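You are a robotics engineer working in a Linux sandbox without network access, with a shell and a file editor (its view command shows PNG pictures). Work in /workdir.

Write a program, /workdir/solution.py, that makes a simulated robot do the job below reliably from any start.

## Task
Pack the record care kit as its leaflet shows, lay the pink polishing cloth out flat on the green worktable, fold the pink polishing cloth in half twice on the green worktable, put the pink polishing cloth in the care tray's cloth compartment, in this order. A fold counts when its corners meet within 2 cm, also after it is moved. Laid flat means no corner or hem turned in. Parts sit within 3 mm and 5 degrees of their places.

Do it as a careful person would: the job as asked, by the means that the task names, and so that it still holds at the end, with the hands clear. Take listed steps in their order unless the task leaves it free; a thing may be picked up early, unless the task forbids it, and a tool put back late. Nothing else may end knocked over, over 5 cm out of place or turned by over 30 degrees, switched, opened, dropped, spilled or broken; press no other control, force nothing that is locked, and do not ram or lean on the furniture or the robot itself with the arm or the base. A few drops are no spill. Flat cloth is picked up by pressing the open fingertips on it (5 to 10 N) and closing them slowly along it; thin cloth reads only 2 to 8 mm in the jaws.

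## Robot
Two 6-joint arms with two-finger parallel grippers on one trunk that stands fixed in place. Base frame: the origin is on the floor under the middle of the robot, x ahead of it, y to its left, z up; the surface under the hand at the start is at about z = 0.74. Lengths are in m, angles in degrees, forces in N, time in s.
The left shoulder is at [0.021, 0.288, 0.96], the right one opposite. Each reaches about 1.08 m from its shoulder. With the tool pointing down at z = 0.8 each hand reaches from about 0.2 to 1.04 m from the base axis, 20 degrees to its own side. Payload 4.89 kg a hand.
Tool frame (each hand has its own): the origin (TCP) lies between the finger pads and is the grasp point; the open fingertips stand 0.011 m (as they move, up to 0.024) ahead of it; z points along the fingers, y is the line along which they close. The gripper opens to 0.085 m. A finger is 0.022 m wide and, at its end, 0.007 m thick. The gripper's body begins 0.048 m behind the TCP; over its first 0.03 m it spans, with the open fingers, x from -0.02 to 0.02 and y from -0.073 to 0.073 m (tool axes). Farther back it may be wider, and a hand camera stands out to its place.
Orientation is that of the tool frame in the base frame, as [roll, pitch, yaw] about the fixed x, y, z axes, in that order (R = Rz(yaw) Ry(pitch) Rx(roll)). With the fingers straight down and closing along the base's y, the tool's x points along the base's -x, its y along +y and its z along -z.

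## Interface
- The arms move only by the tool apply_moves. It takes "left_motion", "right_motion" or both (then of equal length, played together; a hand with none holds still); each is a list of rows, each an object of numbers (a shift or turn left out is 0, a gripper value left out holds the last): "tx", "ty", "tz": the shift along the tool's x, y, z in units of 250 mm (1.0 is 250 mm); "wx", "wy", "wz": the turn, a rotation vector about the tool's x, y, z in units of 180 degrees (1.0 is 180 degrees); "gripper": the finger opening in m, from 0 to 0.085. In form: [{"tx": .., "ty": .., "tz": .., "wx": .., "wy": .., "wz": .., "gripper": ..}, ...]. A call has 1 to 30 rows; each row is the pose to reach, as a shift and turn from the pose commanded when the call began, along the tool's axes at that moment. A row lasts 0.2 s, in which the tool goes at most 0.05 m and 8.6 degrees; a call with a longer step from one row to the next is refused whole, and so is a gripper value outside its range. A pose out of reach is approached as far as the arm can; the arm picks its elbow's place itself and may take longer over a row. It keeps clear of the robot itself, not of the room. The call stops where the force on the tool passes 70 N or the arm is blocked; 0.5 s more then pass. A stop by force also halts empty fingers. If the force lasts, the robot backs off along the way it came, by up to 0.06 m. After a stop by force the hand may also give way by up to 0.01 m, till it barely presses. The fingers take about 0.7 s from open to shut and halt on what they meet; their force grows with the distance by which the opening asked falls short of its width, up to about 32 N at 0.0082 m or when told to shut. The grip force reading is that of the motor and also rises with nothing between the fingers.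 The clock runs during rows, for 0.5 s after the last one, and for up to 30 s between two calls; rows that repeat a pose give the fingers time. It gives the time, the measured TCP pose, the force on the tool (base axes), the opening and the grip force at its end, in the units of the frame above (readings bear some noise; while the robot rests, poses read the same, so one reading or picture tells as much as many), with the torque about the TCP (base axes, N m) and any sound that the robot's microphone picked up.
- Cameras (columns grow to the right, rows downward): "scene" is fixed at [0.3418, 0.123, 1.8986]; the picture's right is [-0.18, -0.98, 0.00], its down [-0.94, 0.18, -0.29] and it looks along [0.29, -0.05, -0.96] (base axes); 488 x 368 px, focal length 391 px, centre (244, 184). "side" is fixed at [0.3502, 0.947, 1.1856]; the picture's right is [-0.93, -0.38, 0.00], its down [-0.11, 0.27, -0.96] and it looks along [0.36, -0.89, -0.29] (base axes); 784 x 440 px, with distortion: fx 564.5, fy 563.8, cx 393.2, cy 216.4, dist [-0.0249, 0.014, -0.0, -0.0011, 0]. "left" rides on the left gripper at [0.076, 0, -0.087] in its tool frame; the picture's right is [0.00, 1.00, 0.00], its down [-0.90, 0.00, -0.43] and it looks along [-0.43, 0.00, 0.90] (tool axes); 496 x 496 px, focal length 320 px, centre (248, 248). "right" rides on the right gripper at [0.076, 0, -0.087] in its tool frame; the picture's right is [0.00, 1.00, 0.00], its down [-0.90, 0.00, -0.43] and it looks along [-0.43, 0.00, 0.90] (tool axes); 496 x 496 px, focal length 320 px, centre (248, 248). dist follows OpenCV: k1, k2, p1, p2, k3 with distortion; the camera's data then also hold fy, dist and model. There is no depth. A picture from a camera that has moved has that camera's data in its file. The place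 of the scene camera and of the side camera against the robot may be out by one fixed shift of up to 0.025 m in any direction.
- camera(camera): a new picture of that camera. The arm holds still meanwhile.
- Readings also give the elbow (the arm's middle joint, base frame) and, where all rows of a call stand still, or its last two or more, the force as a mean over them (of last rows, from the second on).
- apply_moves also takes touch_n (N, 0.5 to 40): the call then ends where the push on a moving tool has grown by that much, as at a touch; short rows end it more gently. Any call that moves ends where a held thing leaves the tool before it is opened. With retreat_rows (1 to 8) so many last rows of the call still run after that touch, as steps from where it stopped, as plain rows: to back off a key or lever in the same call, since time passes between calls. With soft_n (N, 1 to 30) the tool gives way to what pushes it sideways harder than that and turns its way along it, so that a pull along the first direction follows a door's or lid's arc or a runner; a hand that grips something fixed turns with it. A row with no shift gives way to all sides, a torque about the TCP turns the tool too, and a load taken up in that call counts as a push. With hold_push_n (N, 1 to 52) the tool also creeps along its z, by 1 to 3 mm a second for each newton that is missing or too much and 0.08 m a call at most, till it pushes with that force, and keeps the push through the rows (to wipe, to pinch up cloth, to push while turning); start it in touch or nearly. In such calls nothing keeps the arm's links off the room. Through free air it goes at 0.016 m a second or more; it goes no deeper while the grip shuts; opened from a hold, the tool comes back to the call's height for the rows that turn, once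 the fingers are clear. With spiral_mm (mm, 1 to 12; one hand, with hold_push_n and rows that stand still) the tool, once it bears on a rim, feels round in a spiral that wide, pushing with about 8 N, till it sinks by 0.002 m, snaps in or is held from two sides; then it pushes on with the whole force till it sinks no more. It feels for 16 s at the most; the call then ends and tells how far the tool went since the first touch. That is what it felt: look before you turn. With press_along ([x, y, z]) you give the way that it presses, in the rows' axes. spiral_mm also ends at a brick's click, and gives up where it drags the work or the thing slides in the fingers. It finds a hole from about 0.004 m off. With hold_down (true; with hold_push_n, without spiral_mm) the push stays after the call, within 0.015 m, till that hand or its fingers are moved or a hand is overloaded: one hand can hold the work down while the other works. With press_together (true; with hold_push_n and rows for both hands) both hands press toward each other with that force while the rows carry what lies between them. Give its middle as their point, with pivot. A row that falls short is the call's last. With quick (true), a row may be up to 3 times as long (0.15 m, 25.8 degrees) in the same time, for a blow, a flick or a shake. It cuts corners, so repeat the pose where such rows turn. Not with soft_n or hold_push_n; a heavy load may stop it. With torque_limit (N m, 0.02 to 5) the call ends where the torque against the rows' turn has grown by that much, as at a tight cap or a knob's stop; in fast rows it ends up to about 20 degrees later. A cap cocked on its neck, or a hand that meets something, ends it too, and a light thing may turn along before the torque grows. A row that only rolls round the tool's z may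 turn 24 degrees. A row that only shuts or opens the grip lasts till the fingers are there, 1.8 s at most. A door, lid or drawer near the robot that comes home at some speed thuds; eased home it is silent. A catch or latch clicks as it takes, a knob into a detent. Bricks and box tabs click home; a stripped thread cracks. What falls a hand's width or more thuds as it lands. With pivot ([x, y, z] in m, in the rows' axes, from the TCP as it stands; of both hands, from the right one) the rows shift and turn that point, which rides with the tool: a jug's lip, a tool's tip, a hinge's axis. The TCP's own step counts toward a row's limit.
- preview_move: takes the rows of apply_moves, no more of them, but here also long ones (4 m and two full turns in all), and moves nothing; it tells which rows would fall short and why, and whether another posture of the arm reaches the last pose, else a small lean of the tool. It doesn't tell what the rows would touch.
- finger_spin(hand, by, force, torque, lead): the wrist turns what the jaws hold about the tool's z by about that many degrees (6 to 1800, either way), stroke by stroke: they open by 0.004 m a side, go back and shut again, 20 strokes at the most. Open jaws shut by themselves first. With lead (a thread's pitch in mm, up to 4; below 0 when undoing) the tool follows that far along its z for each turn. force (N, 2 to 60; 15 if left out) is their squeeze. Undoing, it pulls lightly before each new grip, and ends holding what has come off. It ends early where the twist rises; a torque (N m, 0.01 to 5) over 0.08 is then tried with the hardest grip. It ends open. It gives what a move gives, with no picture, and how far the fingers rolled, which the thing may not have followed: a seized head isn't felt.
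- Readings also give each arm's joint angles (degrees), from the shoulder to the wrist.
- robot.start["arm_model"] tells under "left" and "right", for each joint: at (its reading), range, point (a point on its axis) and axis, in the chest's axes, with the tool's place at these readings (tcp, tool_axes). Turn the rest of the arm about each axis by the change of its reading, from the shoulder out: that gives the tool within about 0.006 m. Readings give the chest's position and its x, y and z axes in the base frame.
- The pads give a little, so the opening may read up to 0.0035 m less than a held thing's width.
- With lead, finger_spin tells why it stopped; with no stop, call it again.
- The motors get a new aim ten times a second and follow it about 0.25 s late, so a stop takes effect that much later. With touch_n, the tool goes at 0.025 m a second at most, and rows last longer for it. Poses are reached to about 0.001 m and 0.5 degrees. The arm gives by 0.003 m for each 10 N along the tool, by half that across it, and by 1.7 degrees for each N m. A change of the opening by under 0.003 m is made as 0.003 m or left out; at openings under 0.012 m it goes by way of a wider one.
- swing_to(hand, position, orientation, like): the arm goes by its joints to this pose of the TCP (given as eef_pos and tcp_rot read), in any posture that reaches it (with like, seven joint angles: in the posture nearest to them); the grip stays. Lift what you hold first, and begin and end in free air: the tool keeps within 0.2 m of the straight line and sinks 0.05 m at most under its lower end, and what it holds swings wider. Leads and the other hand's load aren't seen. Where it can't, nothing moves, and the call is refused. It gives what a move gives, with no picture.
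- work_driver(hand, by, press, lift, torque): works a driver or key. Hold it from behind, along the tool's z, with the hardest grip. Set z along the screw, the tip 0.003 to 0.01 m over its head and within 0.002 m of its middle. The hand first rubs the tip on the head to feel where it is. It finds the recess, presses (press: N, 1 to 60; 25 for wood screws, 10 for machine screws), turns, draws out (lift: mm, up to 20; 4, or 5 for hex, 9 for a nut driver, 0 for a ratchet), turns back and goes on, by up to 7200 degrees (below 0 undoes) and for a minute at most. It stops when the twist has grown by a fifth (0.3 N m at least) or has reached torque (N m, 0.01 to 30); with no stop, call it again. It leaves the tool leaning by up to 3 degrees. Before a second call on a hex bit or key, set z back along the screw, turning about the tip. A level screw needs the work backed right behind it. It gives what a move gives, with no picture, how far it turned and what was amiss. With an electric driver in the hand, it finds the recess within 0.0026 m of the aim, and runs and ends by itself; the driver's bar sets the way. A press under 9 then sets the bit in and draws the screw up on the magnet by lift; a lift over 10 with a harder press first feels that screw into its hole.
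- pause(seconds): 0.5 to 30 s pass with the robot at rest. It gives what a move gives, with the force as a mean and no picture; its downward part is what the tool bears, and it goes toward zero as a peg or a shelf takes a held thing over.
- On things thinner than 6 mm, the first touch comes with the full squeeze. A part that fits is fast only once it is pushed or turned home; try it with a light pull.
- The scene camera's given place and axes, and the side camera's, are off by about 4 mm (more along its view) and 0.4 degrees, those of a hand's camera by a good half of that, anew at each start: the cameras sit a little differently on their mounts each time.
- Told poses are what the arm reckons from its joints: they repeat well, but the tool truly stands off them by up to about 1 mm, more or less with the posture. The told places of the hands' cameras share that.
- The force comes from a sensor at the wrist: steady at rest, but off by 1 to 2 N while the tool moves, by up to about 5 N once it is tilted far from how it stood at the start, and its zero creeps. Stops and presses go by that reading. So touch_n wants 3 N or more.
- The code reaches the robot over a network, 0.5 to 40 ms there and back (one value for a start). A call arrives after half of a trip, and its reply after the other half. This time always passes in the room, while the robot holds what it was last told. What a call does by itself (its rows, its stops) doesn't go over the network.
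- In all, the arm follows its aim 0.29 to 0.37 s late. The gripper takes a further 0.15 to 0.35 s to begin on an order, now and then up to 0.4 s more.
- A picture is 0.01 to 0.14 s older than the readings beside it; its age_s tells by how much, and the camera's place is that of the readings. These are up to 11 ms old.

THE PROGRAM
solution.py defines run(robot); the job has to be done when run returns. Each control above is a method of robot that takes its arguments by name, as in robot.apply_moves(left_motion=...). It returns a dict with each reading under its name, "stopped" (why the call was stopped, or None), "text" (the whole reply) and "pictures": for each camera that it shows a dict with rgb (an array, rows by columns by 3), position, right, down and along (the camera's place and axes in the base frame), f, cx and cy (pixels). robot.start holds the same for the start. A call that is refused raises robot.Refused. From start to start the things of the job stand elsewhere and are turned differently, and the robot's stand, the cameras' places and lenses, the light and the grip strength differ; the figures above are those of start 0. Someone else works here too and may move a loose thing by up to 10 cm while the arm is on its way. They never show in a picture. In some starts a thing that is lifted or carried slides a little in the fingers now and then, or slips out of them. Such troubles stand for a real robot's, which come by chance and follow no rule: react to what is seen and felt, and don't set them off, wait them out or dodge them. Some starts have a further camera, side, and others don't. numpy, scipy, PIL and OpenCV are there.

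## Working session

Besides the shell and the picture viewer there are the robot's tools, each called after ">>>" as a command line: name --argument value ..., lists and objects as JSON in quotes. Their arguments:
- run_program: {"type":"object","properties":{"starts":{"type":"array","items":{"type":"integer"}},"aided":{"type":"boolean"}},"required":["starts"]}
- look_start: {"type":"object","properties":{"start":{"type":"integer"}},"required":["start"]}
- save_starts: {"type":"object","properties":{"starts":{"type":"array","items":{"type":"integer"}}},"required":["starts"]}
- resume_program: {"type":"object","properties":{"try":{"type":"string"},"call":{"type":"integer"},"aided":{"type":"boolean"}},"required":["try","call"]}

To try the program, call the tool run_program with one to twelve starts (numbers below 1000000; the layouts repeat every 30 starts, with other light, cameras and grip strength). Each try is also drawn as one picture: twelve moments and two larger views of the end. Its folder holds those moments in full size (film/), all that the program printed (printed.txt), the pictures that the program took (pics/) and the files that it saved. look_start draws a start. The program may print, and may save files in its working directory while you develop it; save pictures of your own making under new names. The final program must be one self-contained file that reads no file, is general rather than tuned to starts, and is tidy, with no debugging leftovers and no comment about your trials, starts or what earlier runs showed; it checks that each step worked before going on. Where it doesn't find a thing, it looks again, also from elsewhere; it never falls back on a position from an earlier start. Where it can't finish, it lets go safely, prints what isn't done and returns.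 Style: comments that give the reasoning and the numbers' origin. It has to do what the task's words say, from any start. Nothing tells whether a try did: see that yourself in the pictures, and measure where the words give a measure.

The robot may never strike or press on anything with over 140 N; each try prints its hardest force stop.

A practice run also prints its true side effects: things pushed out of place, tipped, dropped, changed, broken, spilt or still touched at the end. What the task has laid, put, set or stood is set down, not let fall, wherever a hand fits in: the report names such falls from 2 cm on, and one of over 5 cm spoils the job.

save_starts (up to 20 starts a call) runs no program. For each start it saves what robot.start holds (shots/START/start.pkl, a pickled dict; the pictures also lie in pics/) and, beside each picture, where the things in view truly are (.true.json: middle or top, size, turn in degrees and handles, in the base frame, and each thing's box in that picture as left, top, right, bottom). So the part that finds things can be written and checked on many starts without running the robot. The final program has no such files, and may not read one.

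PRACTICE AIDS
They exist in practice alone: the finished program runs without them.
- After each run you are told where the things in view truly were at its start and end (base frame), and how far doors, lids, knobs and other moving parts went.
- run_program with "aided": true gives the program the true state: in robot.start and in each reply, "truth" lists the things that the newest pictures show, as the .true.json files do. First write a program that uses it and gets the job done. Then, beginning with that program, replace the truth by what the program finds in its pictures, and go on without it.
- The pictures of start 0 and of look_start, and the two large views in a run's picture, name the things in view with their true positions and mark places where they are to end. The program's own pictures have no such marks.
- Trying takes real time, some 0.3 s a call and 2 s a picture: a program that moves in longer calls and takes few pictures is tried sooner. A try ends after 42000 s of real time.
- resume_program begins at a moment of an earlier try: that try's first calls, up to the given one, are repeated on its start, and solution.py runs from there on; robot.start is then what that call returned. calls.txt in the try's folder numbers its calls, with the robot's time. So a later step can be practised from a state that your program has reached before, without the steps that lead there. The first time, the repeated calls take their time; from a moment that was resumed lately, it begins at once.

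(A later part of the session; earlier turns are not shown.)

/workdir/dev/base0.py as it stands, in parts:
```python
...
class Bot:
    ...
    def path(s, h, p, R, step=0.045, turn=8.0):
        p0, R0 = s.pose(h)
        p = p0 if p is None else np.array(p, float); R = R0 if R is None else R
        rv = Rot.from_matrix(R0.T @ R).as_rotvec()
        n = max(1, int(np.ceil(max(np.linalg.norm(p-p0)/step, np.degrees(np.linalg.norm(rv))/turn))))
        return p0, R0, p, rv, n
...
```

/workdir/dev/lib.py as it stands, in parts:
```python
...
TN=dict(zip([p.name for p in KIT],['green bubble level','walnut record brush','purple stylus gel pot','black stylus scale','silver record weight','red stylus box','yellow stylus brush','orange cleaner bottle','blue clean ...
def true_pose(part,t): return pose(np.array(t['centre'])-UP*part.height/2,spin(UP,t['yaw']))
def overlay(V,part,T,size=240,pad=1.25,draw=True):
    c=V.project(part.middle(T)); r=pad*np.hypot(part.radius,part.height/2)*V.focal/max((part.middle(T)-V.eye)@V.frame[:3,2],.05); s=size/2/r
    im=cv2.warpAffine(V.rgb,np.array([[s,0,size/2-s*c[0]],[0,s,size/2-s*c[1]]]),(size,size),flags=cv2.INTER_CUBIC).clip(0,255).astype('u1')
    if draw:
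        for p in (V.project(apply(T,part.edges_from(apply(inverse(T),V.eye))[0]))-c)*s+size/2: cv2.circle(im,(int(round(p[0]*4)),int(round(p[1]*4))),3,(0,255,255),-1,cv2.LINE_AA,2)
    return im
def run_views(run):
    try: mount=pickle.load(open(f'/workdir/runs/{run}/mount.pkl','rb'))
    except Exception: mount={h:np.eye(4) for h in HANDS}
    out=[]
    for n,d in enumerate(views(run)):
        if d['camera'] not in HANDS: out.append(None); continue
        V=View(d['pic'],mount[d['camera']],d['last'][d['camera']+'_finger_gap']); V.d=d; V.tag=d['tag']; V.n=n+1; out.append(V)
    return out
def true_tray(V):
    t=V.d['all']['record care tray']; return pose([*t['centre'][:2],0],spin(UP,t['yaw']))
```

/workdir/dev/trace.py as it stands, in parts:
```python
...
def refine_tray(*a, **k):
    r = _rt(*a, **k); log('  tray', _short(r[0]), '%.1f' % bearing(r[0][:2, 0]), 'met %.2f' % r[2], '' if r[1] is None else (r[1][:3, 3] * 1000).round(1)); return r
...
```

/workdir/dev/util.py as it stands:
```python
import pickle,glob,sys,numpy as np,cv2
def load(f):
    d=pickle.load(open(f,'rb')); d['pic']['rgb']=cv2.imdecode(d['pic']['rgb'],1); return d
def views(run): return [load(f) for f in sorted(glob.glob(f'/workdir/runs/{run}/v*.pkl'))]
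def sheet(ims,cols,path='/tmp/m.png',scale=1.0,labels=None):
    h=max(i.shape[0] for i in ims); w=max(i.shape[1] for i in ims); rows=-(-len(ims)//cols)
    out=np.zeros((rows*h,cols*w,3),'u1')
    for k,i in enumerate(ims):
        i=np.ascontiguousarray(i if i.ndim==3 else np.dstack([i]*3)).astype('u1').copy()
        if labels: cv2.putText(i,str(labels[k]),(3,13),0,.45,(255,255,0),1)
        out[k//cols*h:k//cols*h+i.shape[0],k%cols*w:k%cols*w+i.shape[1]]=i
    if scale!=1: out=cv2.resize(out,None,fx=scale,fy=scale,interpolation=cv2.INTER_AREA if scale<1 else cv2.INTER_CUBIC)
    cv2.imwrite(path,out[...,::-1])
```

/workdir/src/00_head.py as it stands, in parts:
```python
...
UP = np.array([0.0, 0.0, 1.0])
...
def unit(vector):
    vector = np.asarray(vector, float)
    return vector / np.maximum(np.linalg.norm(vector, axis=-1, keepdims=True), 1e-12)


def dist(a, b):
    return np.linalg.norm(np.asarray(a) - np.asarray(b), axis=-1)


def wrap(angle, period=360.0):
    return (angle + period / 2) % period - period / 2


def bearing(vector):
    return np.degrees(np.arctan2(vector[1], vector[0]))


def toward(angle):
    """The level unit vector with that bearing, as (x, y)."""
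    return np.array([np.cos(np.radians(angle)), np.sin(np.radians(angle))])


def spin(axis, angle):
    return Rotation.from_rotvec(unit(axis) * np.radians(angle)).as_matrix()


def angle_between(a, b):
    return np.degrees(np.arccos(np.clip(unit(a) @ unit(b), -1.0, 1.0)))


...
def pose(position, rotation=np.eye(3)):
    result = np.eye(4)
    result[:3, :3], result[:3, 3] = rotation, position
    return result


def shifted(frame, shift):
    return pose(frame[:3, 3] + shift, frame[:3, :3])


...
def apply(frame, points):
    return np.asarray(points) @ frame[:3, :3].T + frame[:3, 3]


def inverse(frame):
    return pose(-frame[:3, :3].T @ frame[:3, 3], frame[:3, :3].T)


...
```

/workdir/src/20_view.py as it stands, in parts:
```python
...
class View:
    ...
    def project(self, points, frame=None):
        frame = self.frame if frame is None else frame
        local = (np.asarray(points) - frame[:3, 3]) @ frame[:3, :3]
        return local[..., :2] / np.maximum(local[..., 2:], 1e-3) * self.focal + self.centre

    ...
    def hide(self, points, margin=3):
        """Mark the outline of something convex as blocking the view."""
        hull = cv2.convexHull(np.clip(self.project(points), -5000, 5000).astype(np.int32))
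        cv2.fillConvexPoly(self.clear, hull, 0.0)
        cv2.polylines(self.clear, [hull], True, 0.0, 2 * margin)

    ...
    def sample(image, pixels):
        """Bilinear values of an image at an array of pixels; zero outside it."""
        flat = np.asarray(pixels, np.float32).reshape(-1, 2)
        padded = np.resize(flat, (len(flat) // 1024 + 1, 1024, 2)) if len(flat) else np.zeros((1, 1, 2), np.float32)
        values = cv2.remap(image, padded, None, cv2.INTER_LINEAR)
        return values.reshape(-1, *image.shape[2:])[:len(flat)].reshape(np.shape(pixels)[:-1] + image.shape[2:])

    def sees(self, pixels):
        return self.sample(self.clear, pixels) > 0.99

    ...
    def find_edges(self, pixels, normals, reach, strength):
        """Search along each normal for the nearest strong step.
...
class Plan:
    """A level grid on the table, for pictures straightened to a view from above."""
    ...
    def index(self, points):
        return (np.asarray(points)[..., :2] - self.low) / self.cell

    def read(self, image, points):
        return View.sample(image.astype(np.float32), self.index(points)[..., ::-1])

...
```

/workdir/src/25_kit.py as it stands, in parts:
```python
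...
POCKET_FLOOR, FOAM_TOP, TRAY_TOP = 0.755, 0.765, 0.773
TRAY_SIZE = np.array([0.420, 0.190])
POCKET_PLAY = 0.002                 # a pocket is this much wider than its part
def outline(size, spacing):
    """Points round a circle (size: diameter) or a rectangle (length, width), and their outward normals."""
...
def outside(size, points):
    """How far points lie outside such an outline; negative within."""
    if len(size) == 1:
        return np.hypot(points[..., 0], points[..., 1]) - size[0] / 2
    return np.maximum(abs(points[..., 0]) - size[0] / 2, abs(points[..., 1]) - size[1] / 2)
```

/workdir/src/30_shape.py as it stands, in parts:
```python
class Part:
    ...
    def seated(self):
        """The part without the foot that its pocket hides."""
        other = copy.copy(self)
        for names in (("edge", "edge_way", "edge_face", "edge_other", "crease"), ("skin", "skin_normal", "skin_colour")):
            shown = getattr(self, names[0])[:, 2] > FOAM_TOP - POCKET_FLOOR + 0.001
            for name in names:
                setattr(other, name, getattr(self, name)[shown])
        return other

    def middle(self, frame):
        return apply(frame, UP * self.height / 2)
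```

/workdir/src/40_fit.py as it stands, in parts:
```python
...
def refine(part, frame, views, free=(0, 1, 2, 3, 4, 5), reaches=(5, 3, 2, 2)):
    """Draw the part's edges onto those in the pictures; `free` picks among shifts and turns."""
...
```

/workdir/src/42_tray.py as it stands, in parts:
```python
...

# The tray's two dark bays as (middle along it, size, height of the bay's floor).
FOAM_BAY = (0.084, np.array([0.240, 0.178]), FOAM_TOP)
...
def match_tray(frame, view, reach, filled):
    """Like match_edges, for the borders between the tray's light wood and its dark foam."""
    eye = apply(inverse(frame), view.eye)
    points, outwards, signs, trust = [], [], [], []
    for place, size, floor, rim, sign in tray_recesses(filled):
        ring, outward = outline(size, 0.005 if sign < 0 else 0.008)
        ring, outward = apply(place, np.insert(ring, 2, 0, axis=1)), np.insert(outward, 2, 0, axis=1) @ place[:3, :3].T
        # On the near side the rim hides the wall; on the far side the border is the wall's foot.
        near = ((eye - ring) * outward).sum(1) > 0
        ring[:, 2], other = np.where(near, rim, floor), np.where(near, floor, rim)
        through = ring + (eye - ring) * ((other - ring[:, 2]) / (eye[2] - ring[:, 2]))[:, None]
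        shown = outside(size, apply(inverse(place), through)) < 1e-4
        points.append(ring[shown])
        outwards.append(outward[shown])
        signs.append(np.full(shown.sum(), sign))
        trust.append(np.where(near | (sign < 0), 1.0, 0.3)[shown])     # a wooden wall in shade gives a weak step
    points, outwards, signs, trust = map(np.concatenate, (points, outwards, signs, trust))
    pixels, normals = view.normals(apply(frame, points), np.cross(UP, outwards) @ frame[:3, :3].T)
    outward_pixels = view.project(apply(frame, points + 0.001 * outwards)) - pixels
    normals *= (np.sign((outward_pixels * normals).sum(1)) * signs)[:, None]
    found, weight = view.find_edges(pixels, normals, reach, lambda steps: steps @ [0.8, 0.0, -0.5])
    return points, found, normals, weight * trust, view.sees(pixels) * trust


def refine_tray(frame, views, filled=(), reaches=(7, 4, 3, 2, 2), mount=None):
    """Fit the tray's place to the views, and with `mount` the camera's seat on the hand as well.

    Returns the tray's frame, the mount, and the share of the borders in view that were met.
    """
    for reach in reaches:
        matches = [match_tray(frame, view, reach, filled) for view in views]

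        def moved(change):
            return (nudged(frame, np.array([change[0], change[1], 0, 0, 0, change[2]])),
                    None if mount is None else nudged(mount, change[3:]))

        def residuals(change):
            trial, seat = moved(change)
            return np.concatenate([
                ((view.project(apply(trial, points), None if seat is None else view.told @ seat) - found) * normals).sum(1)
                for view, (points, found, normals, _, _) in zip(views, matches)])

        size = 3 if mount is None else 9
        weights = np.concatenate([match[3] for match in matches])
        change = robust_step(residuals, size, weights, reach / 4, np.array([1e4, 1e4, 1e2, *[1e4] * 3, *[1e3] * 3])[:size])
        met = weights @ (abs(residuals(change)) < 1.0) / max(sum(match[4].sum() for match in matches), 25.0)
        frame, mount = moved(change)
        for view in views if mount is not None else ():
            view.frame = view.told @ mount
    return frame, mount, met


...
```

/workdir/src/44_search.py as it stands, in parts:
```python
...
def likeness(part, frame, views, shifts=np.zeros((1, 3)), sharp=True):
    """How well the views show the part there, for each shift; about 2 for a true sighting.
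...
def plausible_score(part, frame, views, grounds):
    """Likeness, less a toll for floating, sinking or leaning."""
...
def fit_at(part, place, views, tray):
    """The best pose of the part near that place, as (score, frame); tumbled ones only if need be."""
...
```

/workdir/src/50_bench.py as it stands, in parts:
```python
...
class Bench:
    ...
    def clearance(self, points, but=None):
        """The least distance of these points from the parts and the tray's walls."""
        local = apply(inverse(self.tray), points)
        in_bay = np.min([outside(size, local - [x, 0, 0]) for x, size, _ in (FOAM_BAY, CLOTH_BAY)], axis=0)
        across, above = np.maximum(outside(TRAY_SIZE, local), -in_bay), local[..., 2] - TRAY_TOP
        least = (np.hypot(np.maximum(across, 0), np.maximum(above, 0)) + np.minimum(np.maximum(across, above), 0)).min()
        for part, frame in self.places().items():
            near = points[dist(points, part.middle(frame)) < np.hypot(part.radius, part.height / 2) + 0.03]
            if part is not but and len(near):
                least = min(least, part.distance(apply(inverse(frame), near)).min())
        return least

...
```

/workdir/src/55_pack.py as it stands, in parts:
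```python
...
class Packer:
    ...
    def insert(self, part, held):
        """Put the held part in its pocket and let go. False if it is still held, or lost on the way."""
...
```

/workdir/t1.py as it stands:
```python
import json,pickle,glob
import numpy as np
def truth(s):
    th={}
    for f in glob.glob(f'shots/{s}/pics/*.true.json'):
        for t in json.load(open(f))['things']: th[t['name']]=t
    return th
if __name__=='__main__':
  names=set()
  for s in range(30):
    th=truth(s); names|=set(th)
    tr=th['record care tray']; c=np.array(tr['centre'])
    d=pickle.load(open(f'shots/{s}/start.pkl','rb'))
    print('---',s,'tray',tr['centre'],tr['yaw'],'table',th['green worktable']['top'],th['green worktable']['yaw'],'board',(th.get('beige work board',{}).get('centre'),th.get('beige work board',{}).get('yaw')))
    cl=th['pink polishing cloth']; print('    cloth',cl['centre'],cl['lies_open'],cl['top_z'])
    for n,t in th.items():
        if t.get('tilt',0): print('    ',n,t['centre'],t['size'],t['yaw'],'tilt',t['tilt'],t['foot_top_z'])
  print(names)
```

```bash
cd /workdir/dev; python -c "
import sys; sys.path.insert(0,'/workdir')
from t1 import truth
for k,v in truth(0).items(): print(k,v.get('size'))
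"; cat > g2.py <<'E'
from lib import *
runs=['014_start0','014_start8','014_start12','014_start13']
# free fit of each pocket and rim line, given tray+mount from pockets only
res=collections.defaultdict(list)
for r in runs:
    vs=run_views(r)[:7]; T=true_tray(vs[0]); m=pickle.load(open(f'/workdir/runs/{r}/mount.pkl','rb'))['right']
    old=tray_recesses
    def tray_recesses(f): return old(f)[:-2]
    T,m2,met=refine_tray(T,vs,mount=m); tray_recesses=old
    print(r,T[:2,3],bearing(T[:2,0]).round(2),(m[:3,3]*1000).round(1),(m2[:3,3]*1000).round(1),met)
    for V in vs:
        eye=apply(inverse(T),V.eye)
        for name,(x0,y0,dx,dy,al) in dict(xend=(0.2035,0,1,0,(-.08,.08)),xendo=(0.209,0,1,0,(-.08,.08)),ypos=(0,0.089,0,1,(-.19,.19)),yposo=(0,0.0945,0,1,(-.19,.19)),yneg=(0,-0.089,0,-1,(-.19,.19)),ynego=(0,-0.0945,0,-1,(-.19,.19)),divf=(-0.035,0,-1,0,(-.08,.08)),divc=(-0.039,0,1,0,(-.08,.08)),xneg=(-0.2035,0,-1,0,(-.08,.08))).items():
            a=np.linspace(*al,40); P=np.column_stack([x0+a*abs(dy),y0+a*abs(dx),np.full(40,TRAY_TOP)]); o=np.array([dx,dy,0.])
            px=V.project(apply(T,P)); n=V.project(apply(T,P+0.001*o))-px; k=np.linalg.norm(n,axis=1); n=unit(n)
            f,w=V.find_edges(px,n,2,step_size if name[-1]=='o' else lambda s:s@[.8,0,-.5]); ok=w>.4
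            if ok.sum()>8: res[name].append(('%.2f'%(((eye-P[20])@o)/(eye[2]-TRAY_TOP)),'%.1f'%np.median((((f-px)*n).sum(1)/k)[ok]), V.n))
for k,v in res.items(): print(k,[(a,b) for a,b,n in sorted(v,key=lambda e:float(e[0])) if n>3],'far views',np.median([float(b) for a,b,n in v if n<=3]))
E
python g2.py | tr -d "'"
```

```text
014_start0 [ 0.678 -0.2  ] -89.99 [-1.8  0.9 -0.8] [-1.7  0.6 -0.6] 0.6292029463680475
014_start8 [ 0.576 -0.2  ] -89.96 [-0.8  0.5 -3.6] [-0.8  0.5 -3.6] 0.6867879211716525
014_start12 [ 0.534 -0.209] 94.59 [-0.1 -0.8  0.9] [-0.1 -0.9  0.8] 0.7359768984497351
014_start13 [ 0.627 -0.25 ] -89.92 [-1.2 -0.6 -6.9] [-1.2 -0.7 -6.9] 0.7616282633067124
xend [(-0.74, -1.2), (-0.74, -0.6), (-0.74, -0.3), (-0.71, -0.5), (-0.50, -0.7), (-0.45, -0.5), (-0.44, -0.3), (-0.43, -0.4), (0.01, -0.5)] far views -0.7
xendo [(-0.77, -0.8), (-0.76, -1.8), (-0.76, -1.0), (-0.74, -1.0), (-0.52, -0.8), (-0.47, -0.9), (-0.46, -0.7), (-0.45, -0.8), (-0.01, -0.6)] far views -0.95
ypos [(-0.54, -0.1), (-0.47, 0.0), (-0.47, -0.1), (-0.46, 0.2), (-0.41, -0.0), (-0.40, -0.1), (-0.38, -0.3), (-0.37, -0.0), (-0.37, 0.0), (-0.36, -0.2), (-0.36, -0.0), (-0.21, -0.0), (-0.03, -0.1)] far views -0.15000000000000002
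yposo [(-0.57, -0.2), (-0.49, -0.2), (-0.49, -0.3), (-0.48, 0.1), (-0.43, -0.3), (-0.42, -0.4), (-0.41, -0.5), (-0.40, -0.2), (-0.39, -0.3), (-0.39, -0.3), (-0.38, -0.3), (-0.23, -0.9), (-0.05, -0.5)] far views -0.4
yneg [(-0.51, 0.3), (-0.49, 0.2), (-0.48, 0.1), (-0.47, -0.2), (-0.45, 0.2), (-0.45, 0.0), (-0.43, -0.0), (-0.43, -0.4), (-0.42, 0.0), (-0.34, -0.1), (-0.21, -0.3), (-0.19, -0.2), (-0.19, 0.1), (0.40, -0.1), (0.42, -0.1), (0.50, -0.0)] far views -0.05
ynego [(-0.54, 0.1), (-0.51, 0.0), (-0.51, -0.1), (-0.49, -0.5), (-0.48, -0.2), (-0.47, -0.0), (-0.45, -0.1), (-0.45, -0.3), (-0.44, -0.3), (-0.36, -0.2), (-0.24, -0.3), (-0.21, -0.2), (-0.21, 0.1), (0.38, 0.1), (0.40, 0.1), (0.47, 0.3)] far views -0.30000000000000004
divf [(-0.74, -0.0), (-0.73, -0.5), (-0.73, -0.1), (-0.72, -0.6), (-0.62, -0.7), (-0.46, -0.0), (-0.46, -0.1), (-0.44, -0.2), (-0.43, 0.3), (-0.41, -0.0), (0.08, 0.4), (0.19, 0.5), (0.23, 0.4)] far views -0.1
divc [(-0.21, -0.2), (-0.18, -0.2), (-0.06, -0.8), (0.42, 0.4), (0.45, 0.3), (0.46, 0.5), (0.47, 0.4), (0.48, 0.5), (0.63, 0.3), (0.74, 0.5), (0.75, 0.8), (0.75, 0.5), (0.76, 0.2)] far views -0.1
xneg [] far views 1.3
```

```bash
cd /workdir; python - <<'E'
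import re
p='src/42_tray.py'; s=open(p).read()
a=s.index("# The tray's two dark bays"); b=s.index("    points, outwards, signs, trust = map(")
s=s[:a]+'''# The tray's two dark bays as (middle along it, size).
FOAM_BAY = (0.084, np.array([0.238, 0.178]))
CLOTH_BAY = (-0.121, np.array([0.164, 0.178]))
WORK_AREA = ((0.15, -0.75), (1.00, 0.80))       # what the two hands reach of the table


def tray_borders(eye, filled):
    """Points on the borders between light wood and dark foam that show from there, each with the way to the wood."""
    points, ways = [], []
    for x, size in (FOAM_BAY, CLOTH_BAY):
        ring, outward = outline(size, 0.006)
        points.append(np.insert(ring + [x, 0], 2, TRAY_TOP, axis=1))
        ways.append(np.insert(outward, 2, 0, axis=1))
    for part in (part for part in KIT if part not in filled):
        size, local_eye = part.size + POCKET_PLAY, apply(inverse(part.pocket), eye)
        ring, outward = (np.insert(values, 2, 0, axis=1) for values in outline(size, 0.005))
        # A pocket's wooden floor is bounded by its rim on the near side and by its wall's foot on the far side.
        near = ((local_eye - ring) * outward).sum(1) > 0
        ring[:, 2], other = np.where(near, POCKET_DEPTH, 0), np.where(near, 0, POCKET_DEPTH)
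        through = ring + (local_eye - ring) * ((other - ring[:, 2]) / (local_eye[2] - ring[:, 2]))[:, None]
        shown = outside(size, through) < 1e-4
        points.append(apply(part.pocket, ring[shown]))
        ways.append(-outward[shown] @ part.pocket[:3, :3].T)
    return np.vstack(points), np.vstack(ways)


def match_tray(frame, view, reach, filled):
    """Like match_edges, for the tray's borders; it also tells which of them are in sight."""
    points, ways = tray_borders(apply(inverse(frame), view.eye), filled)
    pixels, normals = view.normals(apply(frame, points), np.cross(UP, ways) @ frame[:3, :3].T)
    normals *= np.sign(((view.project(apply(frame, points + 0.001 * ways)) - pixels) * normals).sum(1))[:, None]
    found, weight = view.find_edges(pixels, normals, reach, lambda steps: steps @ [0.8, 0.0, -0.5])
    return points, found, normals, weight, view.sees(pixels)


'''+s[s.index("def refine_tray"):]
s=s.replace("for x, size, _ in (FOAM_BAY","for x, size in (FOAM_BAY")
open(p,'w').write(s)
p='src/25_kit.py'; s=open(p).read()
s=s.replace("TRAY_SIZE = np.array([0.420, 0.190])","POCKET_DEPTH = FOAM_TOP - POCKET_FLOOR\nTRAY_SIZE = np.array([0.418, 0.190])"); open(p,'w').write(s)
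p='src/50_bench.py'; s=open(p).read()
s=s.replace("for x, size, _ in (FOAM_BAY","for x, size in (FOAM_BAY"); open(p,'w').write(s)
p='src/30_shape.py'; s=open(p).read()
s=s.replace("FOAM_TOP - POCKET_FLOOR + 0.001","POCKET_DEPTH + 0.001"); open(p,'w').write(s)
E
cd dev; cat >> lib.py <<'E'
def recal(run):
    vs=run_views(run); T,m,met=refine_tray(true_tray(vs[0]),vs[:6],mount=np.eye(4),reaches=(7,5,4,3,2,2))
    for V in vs:
        if V is not None and V.d['camera']=='right': V.frame=V.told@m
    return [V for V in vs if V is not None],T,m
def state(V):
    "true tray, packed parts and the frames of the loose ones"
    T=true_tray(V); packed=[]; loose={}
    for p in KIT:
        q=V.d['all'].get(TN[p.name])
        if q and dist(p.middle(T@p.pocket),q['centre'])<0.004: packed.append(p)
        elif q: loose[p]=true_pose(p,q)
    return T,packed,loose
def masked(V,frames):
    o=copy.copy(V); o.clear=V.clear.copy()
    for p,f in frames.items(): o.hide(apply(f,p.edge))
    return o
E
cat > g3.py <<'E'
from lib import *
rng=np.random.default_rng(0)
for r in sys.argv[1:]:
    vs,T0,m=recal(r); print(r,(T0[:2,3]-true_tray(vs[0])[:2,3])*1000); out=[]
    for V in vs[6:]:
        T,packed,loose=state(V)
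        W=masked(V,{**loose,**{p:T@p.pocket for p in packed}})
        F,_,met=refine_tray(shifted(T,[*rng.normal(0,.0015,2),0]),[W],packed,reaches=(6,4,3,2,2))
        e=(F[:2,3]-T[:2,3])*1000
        if V.tag.startswith(('insert','all','look')): out.append('%d%s:%.1f,%.1f,%.1f/%.2f'%(V.n,V.tag[0],*e,wrap(bearing(F[:2,0])-bearing(T[:2,0])),met))
    print('  '.join(out))
E
python g3.py 014_start0 014_start8 014_start12 014_start13
```

```text
014_start0 [ 1.051 -0.158]
7l:1.3,0.1,0.1/0.75  9i:1.3,-0.9,0.0/0.72  10i:0.9,-0.7,-0.1/0.81  11l:0.9,-0.1,-0.2/0.66  14i:1.0,-0.6,-0.1/0.66  15i:1.2,-0.5,-0.1/0.67  16l:0.8,-0.3,-0.1/0.75  18i:0.5,0.1,-0.1/0.73  19i:1.2,-0.6,0.5/0.75  20l:1.5,-0.9,0.5/0.74  22i:1.5,-1.0,0.4/0.62  23i:1.6,-1.1,0.2/0.69  24l:1.5,-0.4,0.3/0.73  26i:0.3,-0.5,0.4/0.72  27i:1.3,-0.5,0.2/0.83  28l:1.6,-0.6,0.1/0.68  31i:1.3,-0.2,0.2/0.73  32i:1.5,-0.3,0.2/0.80  33l:1.2,-0.3,0.2/0.67  35i:2.7,-0.5,0.2/0.67  36i:0.9,-0.8,0.2/0.82  37l:0.0,-0.3,0.4/0.90  39i:0.8,-0.7,0.5/0.73  40i:0.8,-0.7,0.3/0.80  41l:0.5,0.2,0.1/0.74  43i:0.9,-0.4,0.3/0.86  44i:0.5,-0.4,0.2/0.81  45l:0.4,-0.8,0.2/0.89  47i:0.5,-0.1,0.3/0.78  48i:0.1,-0.2,0.3/0.86  49a:0.5,-0.7,0.2/0.93  50a:0.5,-0.5,0.2/0.88  51a:0.7,-0.4,0.2/0.94  52l:0.5,-1.2,0.2/0.88  54i:0.6,-0.4,0.2/0.85  55i:0.3,-0.6,0.2/0.89  56a:0.7,-0.6,0.2/0.92  57a:0.5,-0.2,0.2/0.87  58a:0.6,-0.3,0.2/0.94
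014_start8 [-0.552  0.003]
7l:-0.5,0.1,0.0/0.79  9i:-0.3,0.4,-0.0/0.76  10i:-0.7,0.2,-0.1/0.80  11l:-1.2,-0.0,-0.1/0.67  13i:-0.6,0.3,-0.1/0.69  14i:-0.8,0.3,-0.2/0.74  15l:-0.9,-0.1,-0.1/0.74  17i:-1.1,-0.2,-0.1/0.70  18i:-0.6,-0.2,0.2/0.78  19l:-0.4,-0.1,0.2/0.70  21i:-0.1,0.4,0.2/0.71  22i:-0.8,0.3,0.1/0.75  23l:-1.1,1.8,0.1/0.54  25l:-1.1,2.0,0.1/0.83  27l:-1.3,2.1,0.1/0.87  29l:-1.1,1.9,0.1/0.86  31l:-0.8,2.2,0.1/0.86  33l:-1.0,2.0,0.0/0.88  35l:-1.1,2.0,0.1/0.86  37l:-0.9,2.0,0.1/0.86
014_start12 [0.284 1.236]
10l:0.4,1.3,-0.4/0.75  12i:0.1,1.4,-0.4/0.69  13i:0.5,1.1,-0.4/0.79  14l:0.3,1.4,-0.4/0.74  17i:0.2,1.1,-0.4/0.71  18i:0.1,0.8,0.0/0.79  19l:0.3,0.5,0.0/0.81  21i:0.1,0.7,0.1/0.67  22i:0.6,1.4,-0.2/0.83  23l:0.9,1.2,-0.2/0.83  25i:0.5,1.3,-0.2/0.63  26i:0.8,1.0,-0.2/0.72  27l:0.8,1.3,-0.2/0.75  29i:0.8,1.5,-0.2/0.72  30i:0.9,1.3,-0.2/0.79  31l:1.0,1.4,-0.2/0.83  34i:0.7,1.3,-0.3/0.73  35i:0.7,1.5,-0.2/0.83  36l:1.0,1.4,-0.2/0.80  38i:0.6,0.9,-0.2/0.43  39l:0.8,1.4,-0.2/0.84  41i:0.6,1.2,-0.2/0.43  42l:1.0,1.3,-0.1/0.80  44i:0.5,1.2,-0.2/0.42  45l:0.8,1.3,-0.2/0.85  47i:0.6,1.3,-0.1/0.46  48l:1.0,1.4,-0.2/0.81  50i:0.7,1.3,-0.2/0.44  51l:0.8,1.4,-0.2/0.84  53i:0.7,1.1,-0.2/0.44  54l:1.0,1.2,-0.2/0.85  56i:0.6,1.3,-0.1/0.44  57l:0.9,1.2,-0.2/0.87  59i:0.8,1.3,-0.1/0.44
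014_start13 [-0.192 -0.025]
7l:-0.1,0.3,0.1/0.77  9i:-0.3,0.2,0.1/0.81  10i:-0.4,0.1,0.1/0.86  11l:-0.3,-0.1,0.0/0.75  14i:-0.2,0.1,0.1/0.74  15i:-0.9,0.2,-0.4/0.80  16l:-0.7,-0.3,-0.4/0.80  21l:-0.8,0.0,-0.4/0.68  23i:-0.5,0.1,-0.4/0.76  24i:0.0,-0.3,-0.4/0.83  25l:-0.0,0.0,-0.5/0.64  27i:-0.1,-0.1,-0.4/0.78  28i:-0.1,-0.2,-0.4/0.80  29l:0.3,1.0,-0.4/0.51  34l:0.2,-0.4,-0.4/0.40  36i:0.1,-0.2,-0.4/0.87  37i:-0.3,-0.1,-0.4/0.90  38l:0.1,0.1,-0.4/0.70  41i:0.1,-0.1,-0.4/0.87  42i:-0.0,0.1,-0.4/0.85  43l:0.2,1.8,-0.4/0.75  45i:-0.3,0.1,-0.4/0.78  46i:-0.3,-0.1,-0.4/0.90  47l:-0.0,0.0,-0.4/0.88  49i:-0.4,-0.2,-0.4/0.81  50i:-0.3,-0.0,-0.4/0.90  51l:0.0,0.5,-0.4/0.59  56l:0.1,0.2,-0.4/0.81
```

```bash
cd /workdir; sed -i 's/CLOTH_BAY = (-0.121, np.array(\[0.164, 0.178\]))/CLOTH_BAY = (-0.122, np.array([0.166, 0.178]))/' src/42_tray.py; sed -i 's/TRAY_SIZE = np.array(\[0.418, 0.190\])/TRAY_SIZE = np.array([0.420, 0.190])/' src/25_kit.py; cd dev; python g3.py 014_start8 | cut -c1-700; cat > g4.py <<'E'
from lib import *
P={p.name:p for p in KIT}; w=P['record weight']; ims=[];lab=[]
for r,ns in (('014_start8',(23,24)),('014_start13',(29,30)),('014_start0',(24,25,26,27)),('014_start12',(27,28))):
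    vs,T0,m=recal(r); vs={V.n:V for V in vs}
    for n in ns:
        V=vs[n]; q=V.d['all'][TN[w.name]]; F=true_pose(w,q)
        if q['tilt']>3:
            c=[]
            for h in range(0,360,15):
                G=pose(np.zeros(3),spin([*toward(h),0],q['tilt'])); G[:3,3]=np.array(q['centre'])-w.middle(G); G=refine(w,G,[V],(0,1)); c.append((likeness(w,G,[V])[0],h,G))
            s,h,F=max(c,key=lambda e:e[0]); print(h,s)
        else: F=refine(w,F,[V],(0,1))
        ims.append(overlay(V,w,F,300)); lab.append('%s %d %.2f'%(r,n,likeness(w,F,[V])[0]))
sheet(ims,5,labels=lab)
E
python g4.py
```

```text
014_start8 [-0.561  0.007]
7l:-0.5,0.1,0.0/0.79  9i:-0.3,0.5,-0.0/0.77  10i:-0.7,0.2,-0.1/0.80  11l:-1.2,-0.0,-0.1/0.67  13i:-0.6,0.3,-0.1/0.69  14i:-0.8,0.3,-0.1/0.75  15l:-0.9,-0.1,-0.1/0.75  17i:-1.0,-0.2,-0.1/0.71  18i:-0.6,-0.2,0.2/0.80  19l:-0.4,-0.0,0.2/0.72  21i:-0.1,0.4,0.2/0.72  22i:-0.8,0.3,0.1/0.75  23l:-1.1,0.8,0.1/0.57  25l:-1.1,0.0,0.1/0.83  27l:-1.3,0.1,0.1/0.85  29l:-1.2,-0.1,0.1/0.84  31l:-0.9,0.2,0.1/0.86  33l:-1.0,-0.0,0.0/0.85  35l:-1.1,0.0,0.1/0.86  37l:-0.8,0.1,0.1/0.86
270 1.4862221701467253
270 1.5449176810635694
```

View /tmp/m.png

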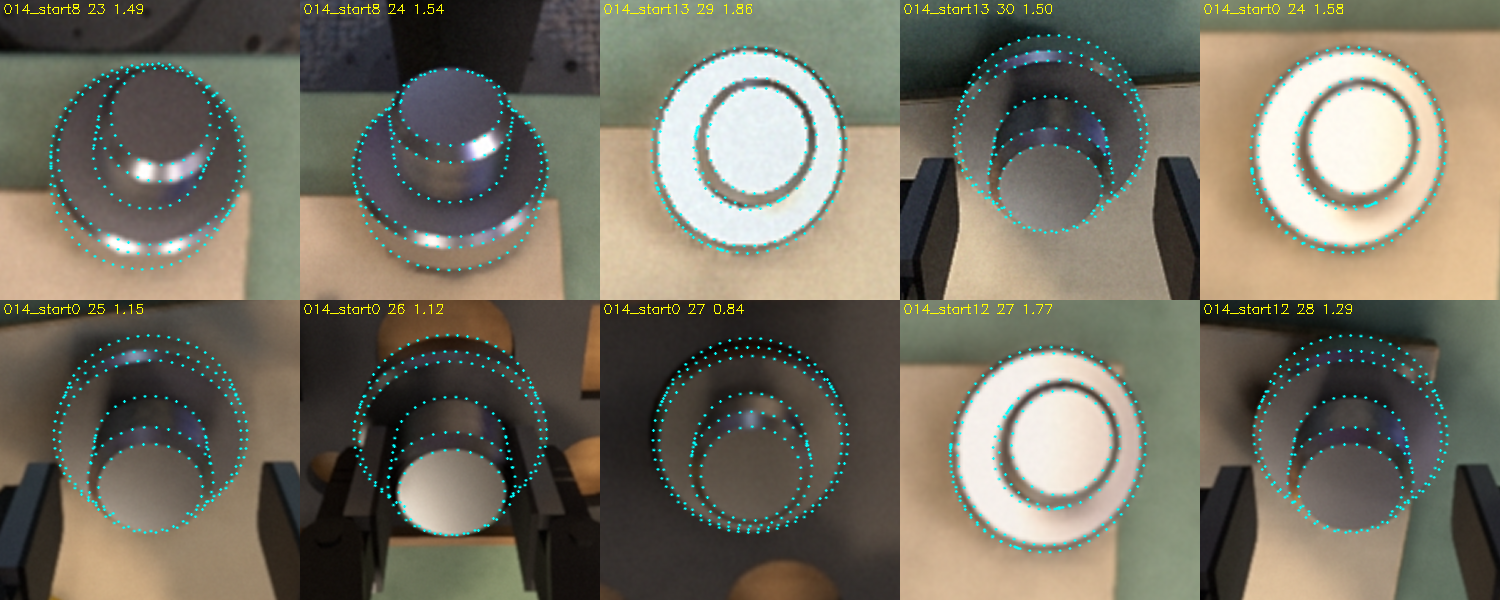

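```bash
cd /workdir/dev; grep "fit record weight" ../runs/014_start8/log.txt | head -8; cat > g5.py <<'E'
from lib import *
import time
P={p.name:p for p in KIT}; w=P['record weight']
vs,T0,m=recal('014_start8'); vs={V.n:V for V in vs}
for ns in ((1,2,3),(23,),(23,24)):
    W=[vs[n] for n in ns]; t=time.time()
    s,F=fit_at(w,np.array([.322,-.013]),W,T0); print(ns,s,w.middle(F),angle_between(F[:3,2],UP),time.time()-t)
    G=pose(np.zeros(3),spin([*toward(270),0],17)); G[:3,3]=np.array([.322,-.013,.766])-w.middle(G); G=refine(w,G,W); print('  true',likeness(w,G,W),plausible_score(w,G,W,(.74,.749)),w.middle(G),angle_between(G[:3,2],UP),apply(G,w.edge)[:,2].min())
E
python g5.py
```

```text
  fit record weight 0.83 T[ 0.3676 -0.4191  0.749 ]/0 [  45.6 -406.1    2. ] 17
  fit record weight 0.84 T[ 0.362  -0.404   0.7776]/91 [  47.5 -408.4   11.4] 17
  fit record weight 0.72 T[0.4327 0.0953 0.74  ]/0 [110.7 108.3  -7. ] 17
  fit record weight 0.74 T[0.4522 0.0791 0.775 ]/90 [111.2  92.4   9.1] 17
  fit record weight 1.24 T[ 0.3255 -0.0106  0.7494]/18 [ 8.6 -0.5  1.5] 17
  fit record weight 1.25 T[ 0.3336 -0.0199  0.7818]/168 [ 8.8 -4.2 -2.8] 17
  fit record weight 0.83 T[ 0.3675 -0.4193  0.749 ]/0 [  45.5 -406.3    2. ] 17
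  fit record weight 0.74 T[ 0.3702 -0.4014  0.7791]/91 [  54.4 -406.4   12.7] 17
(1, 2, 3) 1.2265593037442548 [ 0.328 -0.012  0.768] 0.0 0.5542535781860352
  true [1.325] 1.0517082537891165 [ 0.323 -0.013  0.761] 31.61439009550063 0.7303585533574263
(23,) 1.2953218095105021 [ 0.321 -0.012  0.767] 17.049521912659568 0.17095637321472168
  true [1.429] 1.3092539281717115 [ 0.321 -0.012  0.767] 17.089616501522762 0.7408307058711092
(23, 24) 1.3624759545132932 [ 0.321 -0.012  0.766] 16.705962167131418 0.33594632148742676
  true [1.481] 1.3613232605022185 [ 0.321 -0.012  0.766] 16.672437796533607 0.7399446556725643
```

```bash
cd /workdir/dev; ls ../pics | head; ls ../runs/00*; cat > g6.py <<'E'
from lib import *
P={p.name:p for p in KIT}; w=P['stylus box']; ims=[];lab=[]
for r in ('014_start0','014_start13','014_start12'):
    vs,T0,m=recal(r)
    for V in vs:
        if 'stylus box' in V.tag and len(ims)<15:
            q=V.d['all'][TN[w.name]]; F=refine(w,true_pose(w,q),[V],(0,1,5))
            pl=Plan((-.03,-.03),(.03,.03),.00025); px=V.project(apply(F,np.dstack([pl.points,np.full(pl.shape,w.height)])))
            ims.append(np.rot90(V.sample(V.rgb,px))); lab.append('%s %d yaw %d'%(r[4:],V.n,q['yaw']))
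sheet(ims,5,labels=lab)
E
python g6.py
```

```text
a.png
b.png
leaf0.png
m_scene0.png
m_scene1.png
m_scene2.png
sc0.png
../runs/003_start8:
pics

../runs/004_start0:
calls.txt
cloth.pkl
film
film.png
leaf1.pkl
leaf2.pkl
leaf3.pkl
parts1.pkl
parts2.pkl
pics
printed.txt
solution.py
tray1.pkl
tray2.pkl

../runs/005_start0:
calls.txt
film
film.png
pics
printed.txt
solution.py

../runs/006_start0:
calls.txt
film
film.png
pics
printed.txt
solution.py
top.pkl

../runs/006_start11:
calls.txt
film
film.png
pics
printed.txt
solution.py
top.pkl

../runs/006_start18:
calls.txt
film
film.png
pics
printed.txt
solution.py
top.pkl

../runs/007_start11:
calls.txt
film
film.png
log.txt
pics
printed.txt
solution.py

../runs/007_start18:
calls.txt
film
film.png
log.txt
pics
printed.txt
solution.py

../runs/008_start18:
calls.txt
film
film.png
log.txt
pics
printed.txt
solution.py

../runs/009_start18:
calls.txt
film
film.png
log.txt
pics
printed.txt
r0.png
r1.png
solution.py
```

View /tmp/m.png

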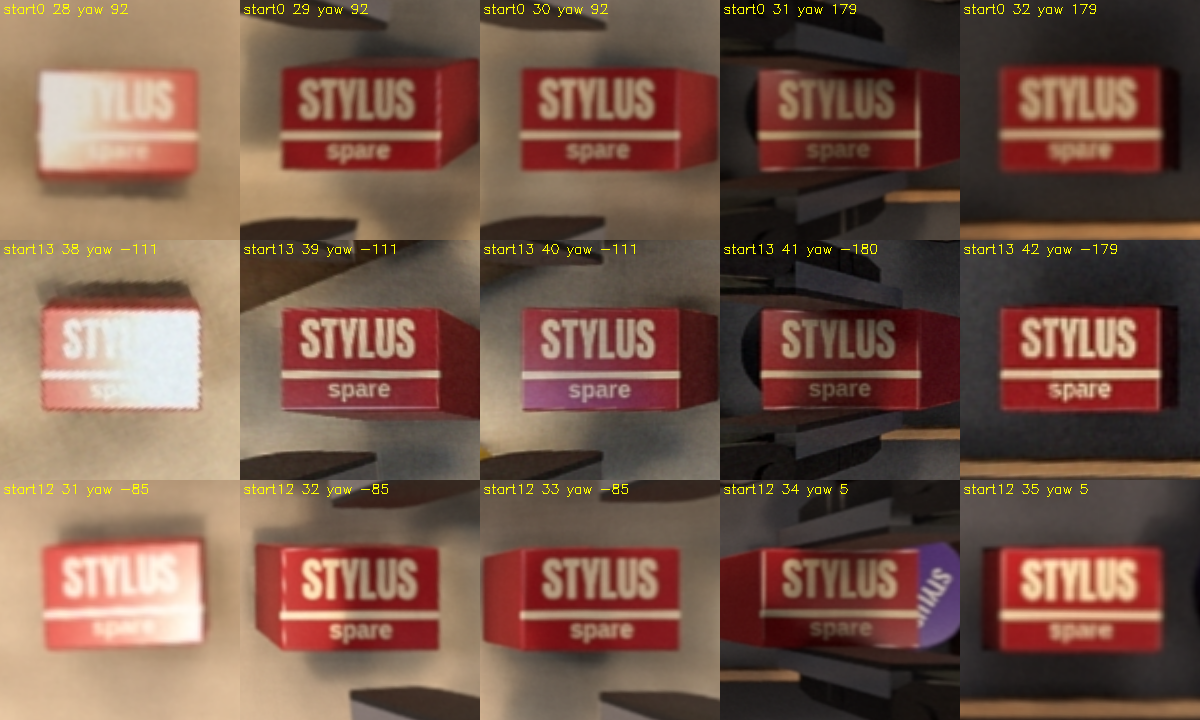

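```bash
cd /workdir/dev; python - <<'E'
import pickle,numpy as np,cv2
from util import sheet
ims=[]
for k in (1,2,3):
    d=pickle.load(open(f'../runs/004_start0/leaf{k}.pkl','rb'))
    p=d.get('pic',d); rgb=p['rgb'] if 'rgb' in p else list(d['pictures'].values())[0]['rgb']
    ims.append(rgb)
sheet(ims,3)
E
```

```text
(no output)
```

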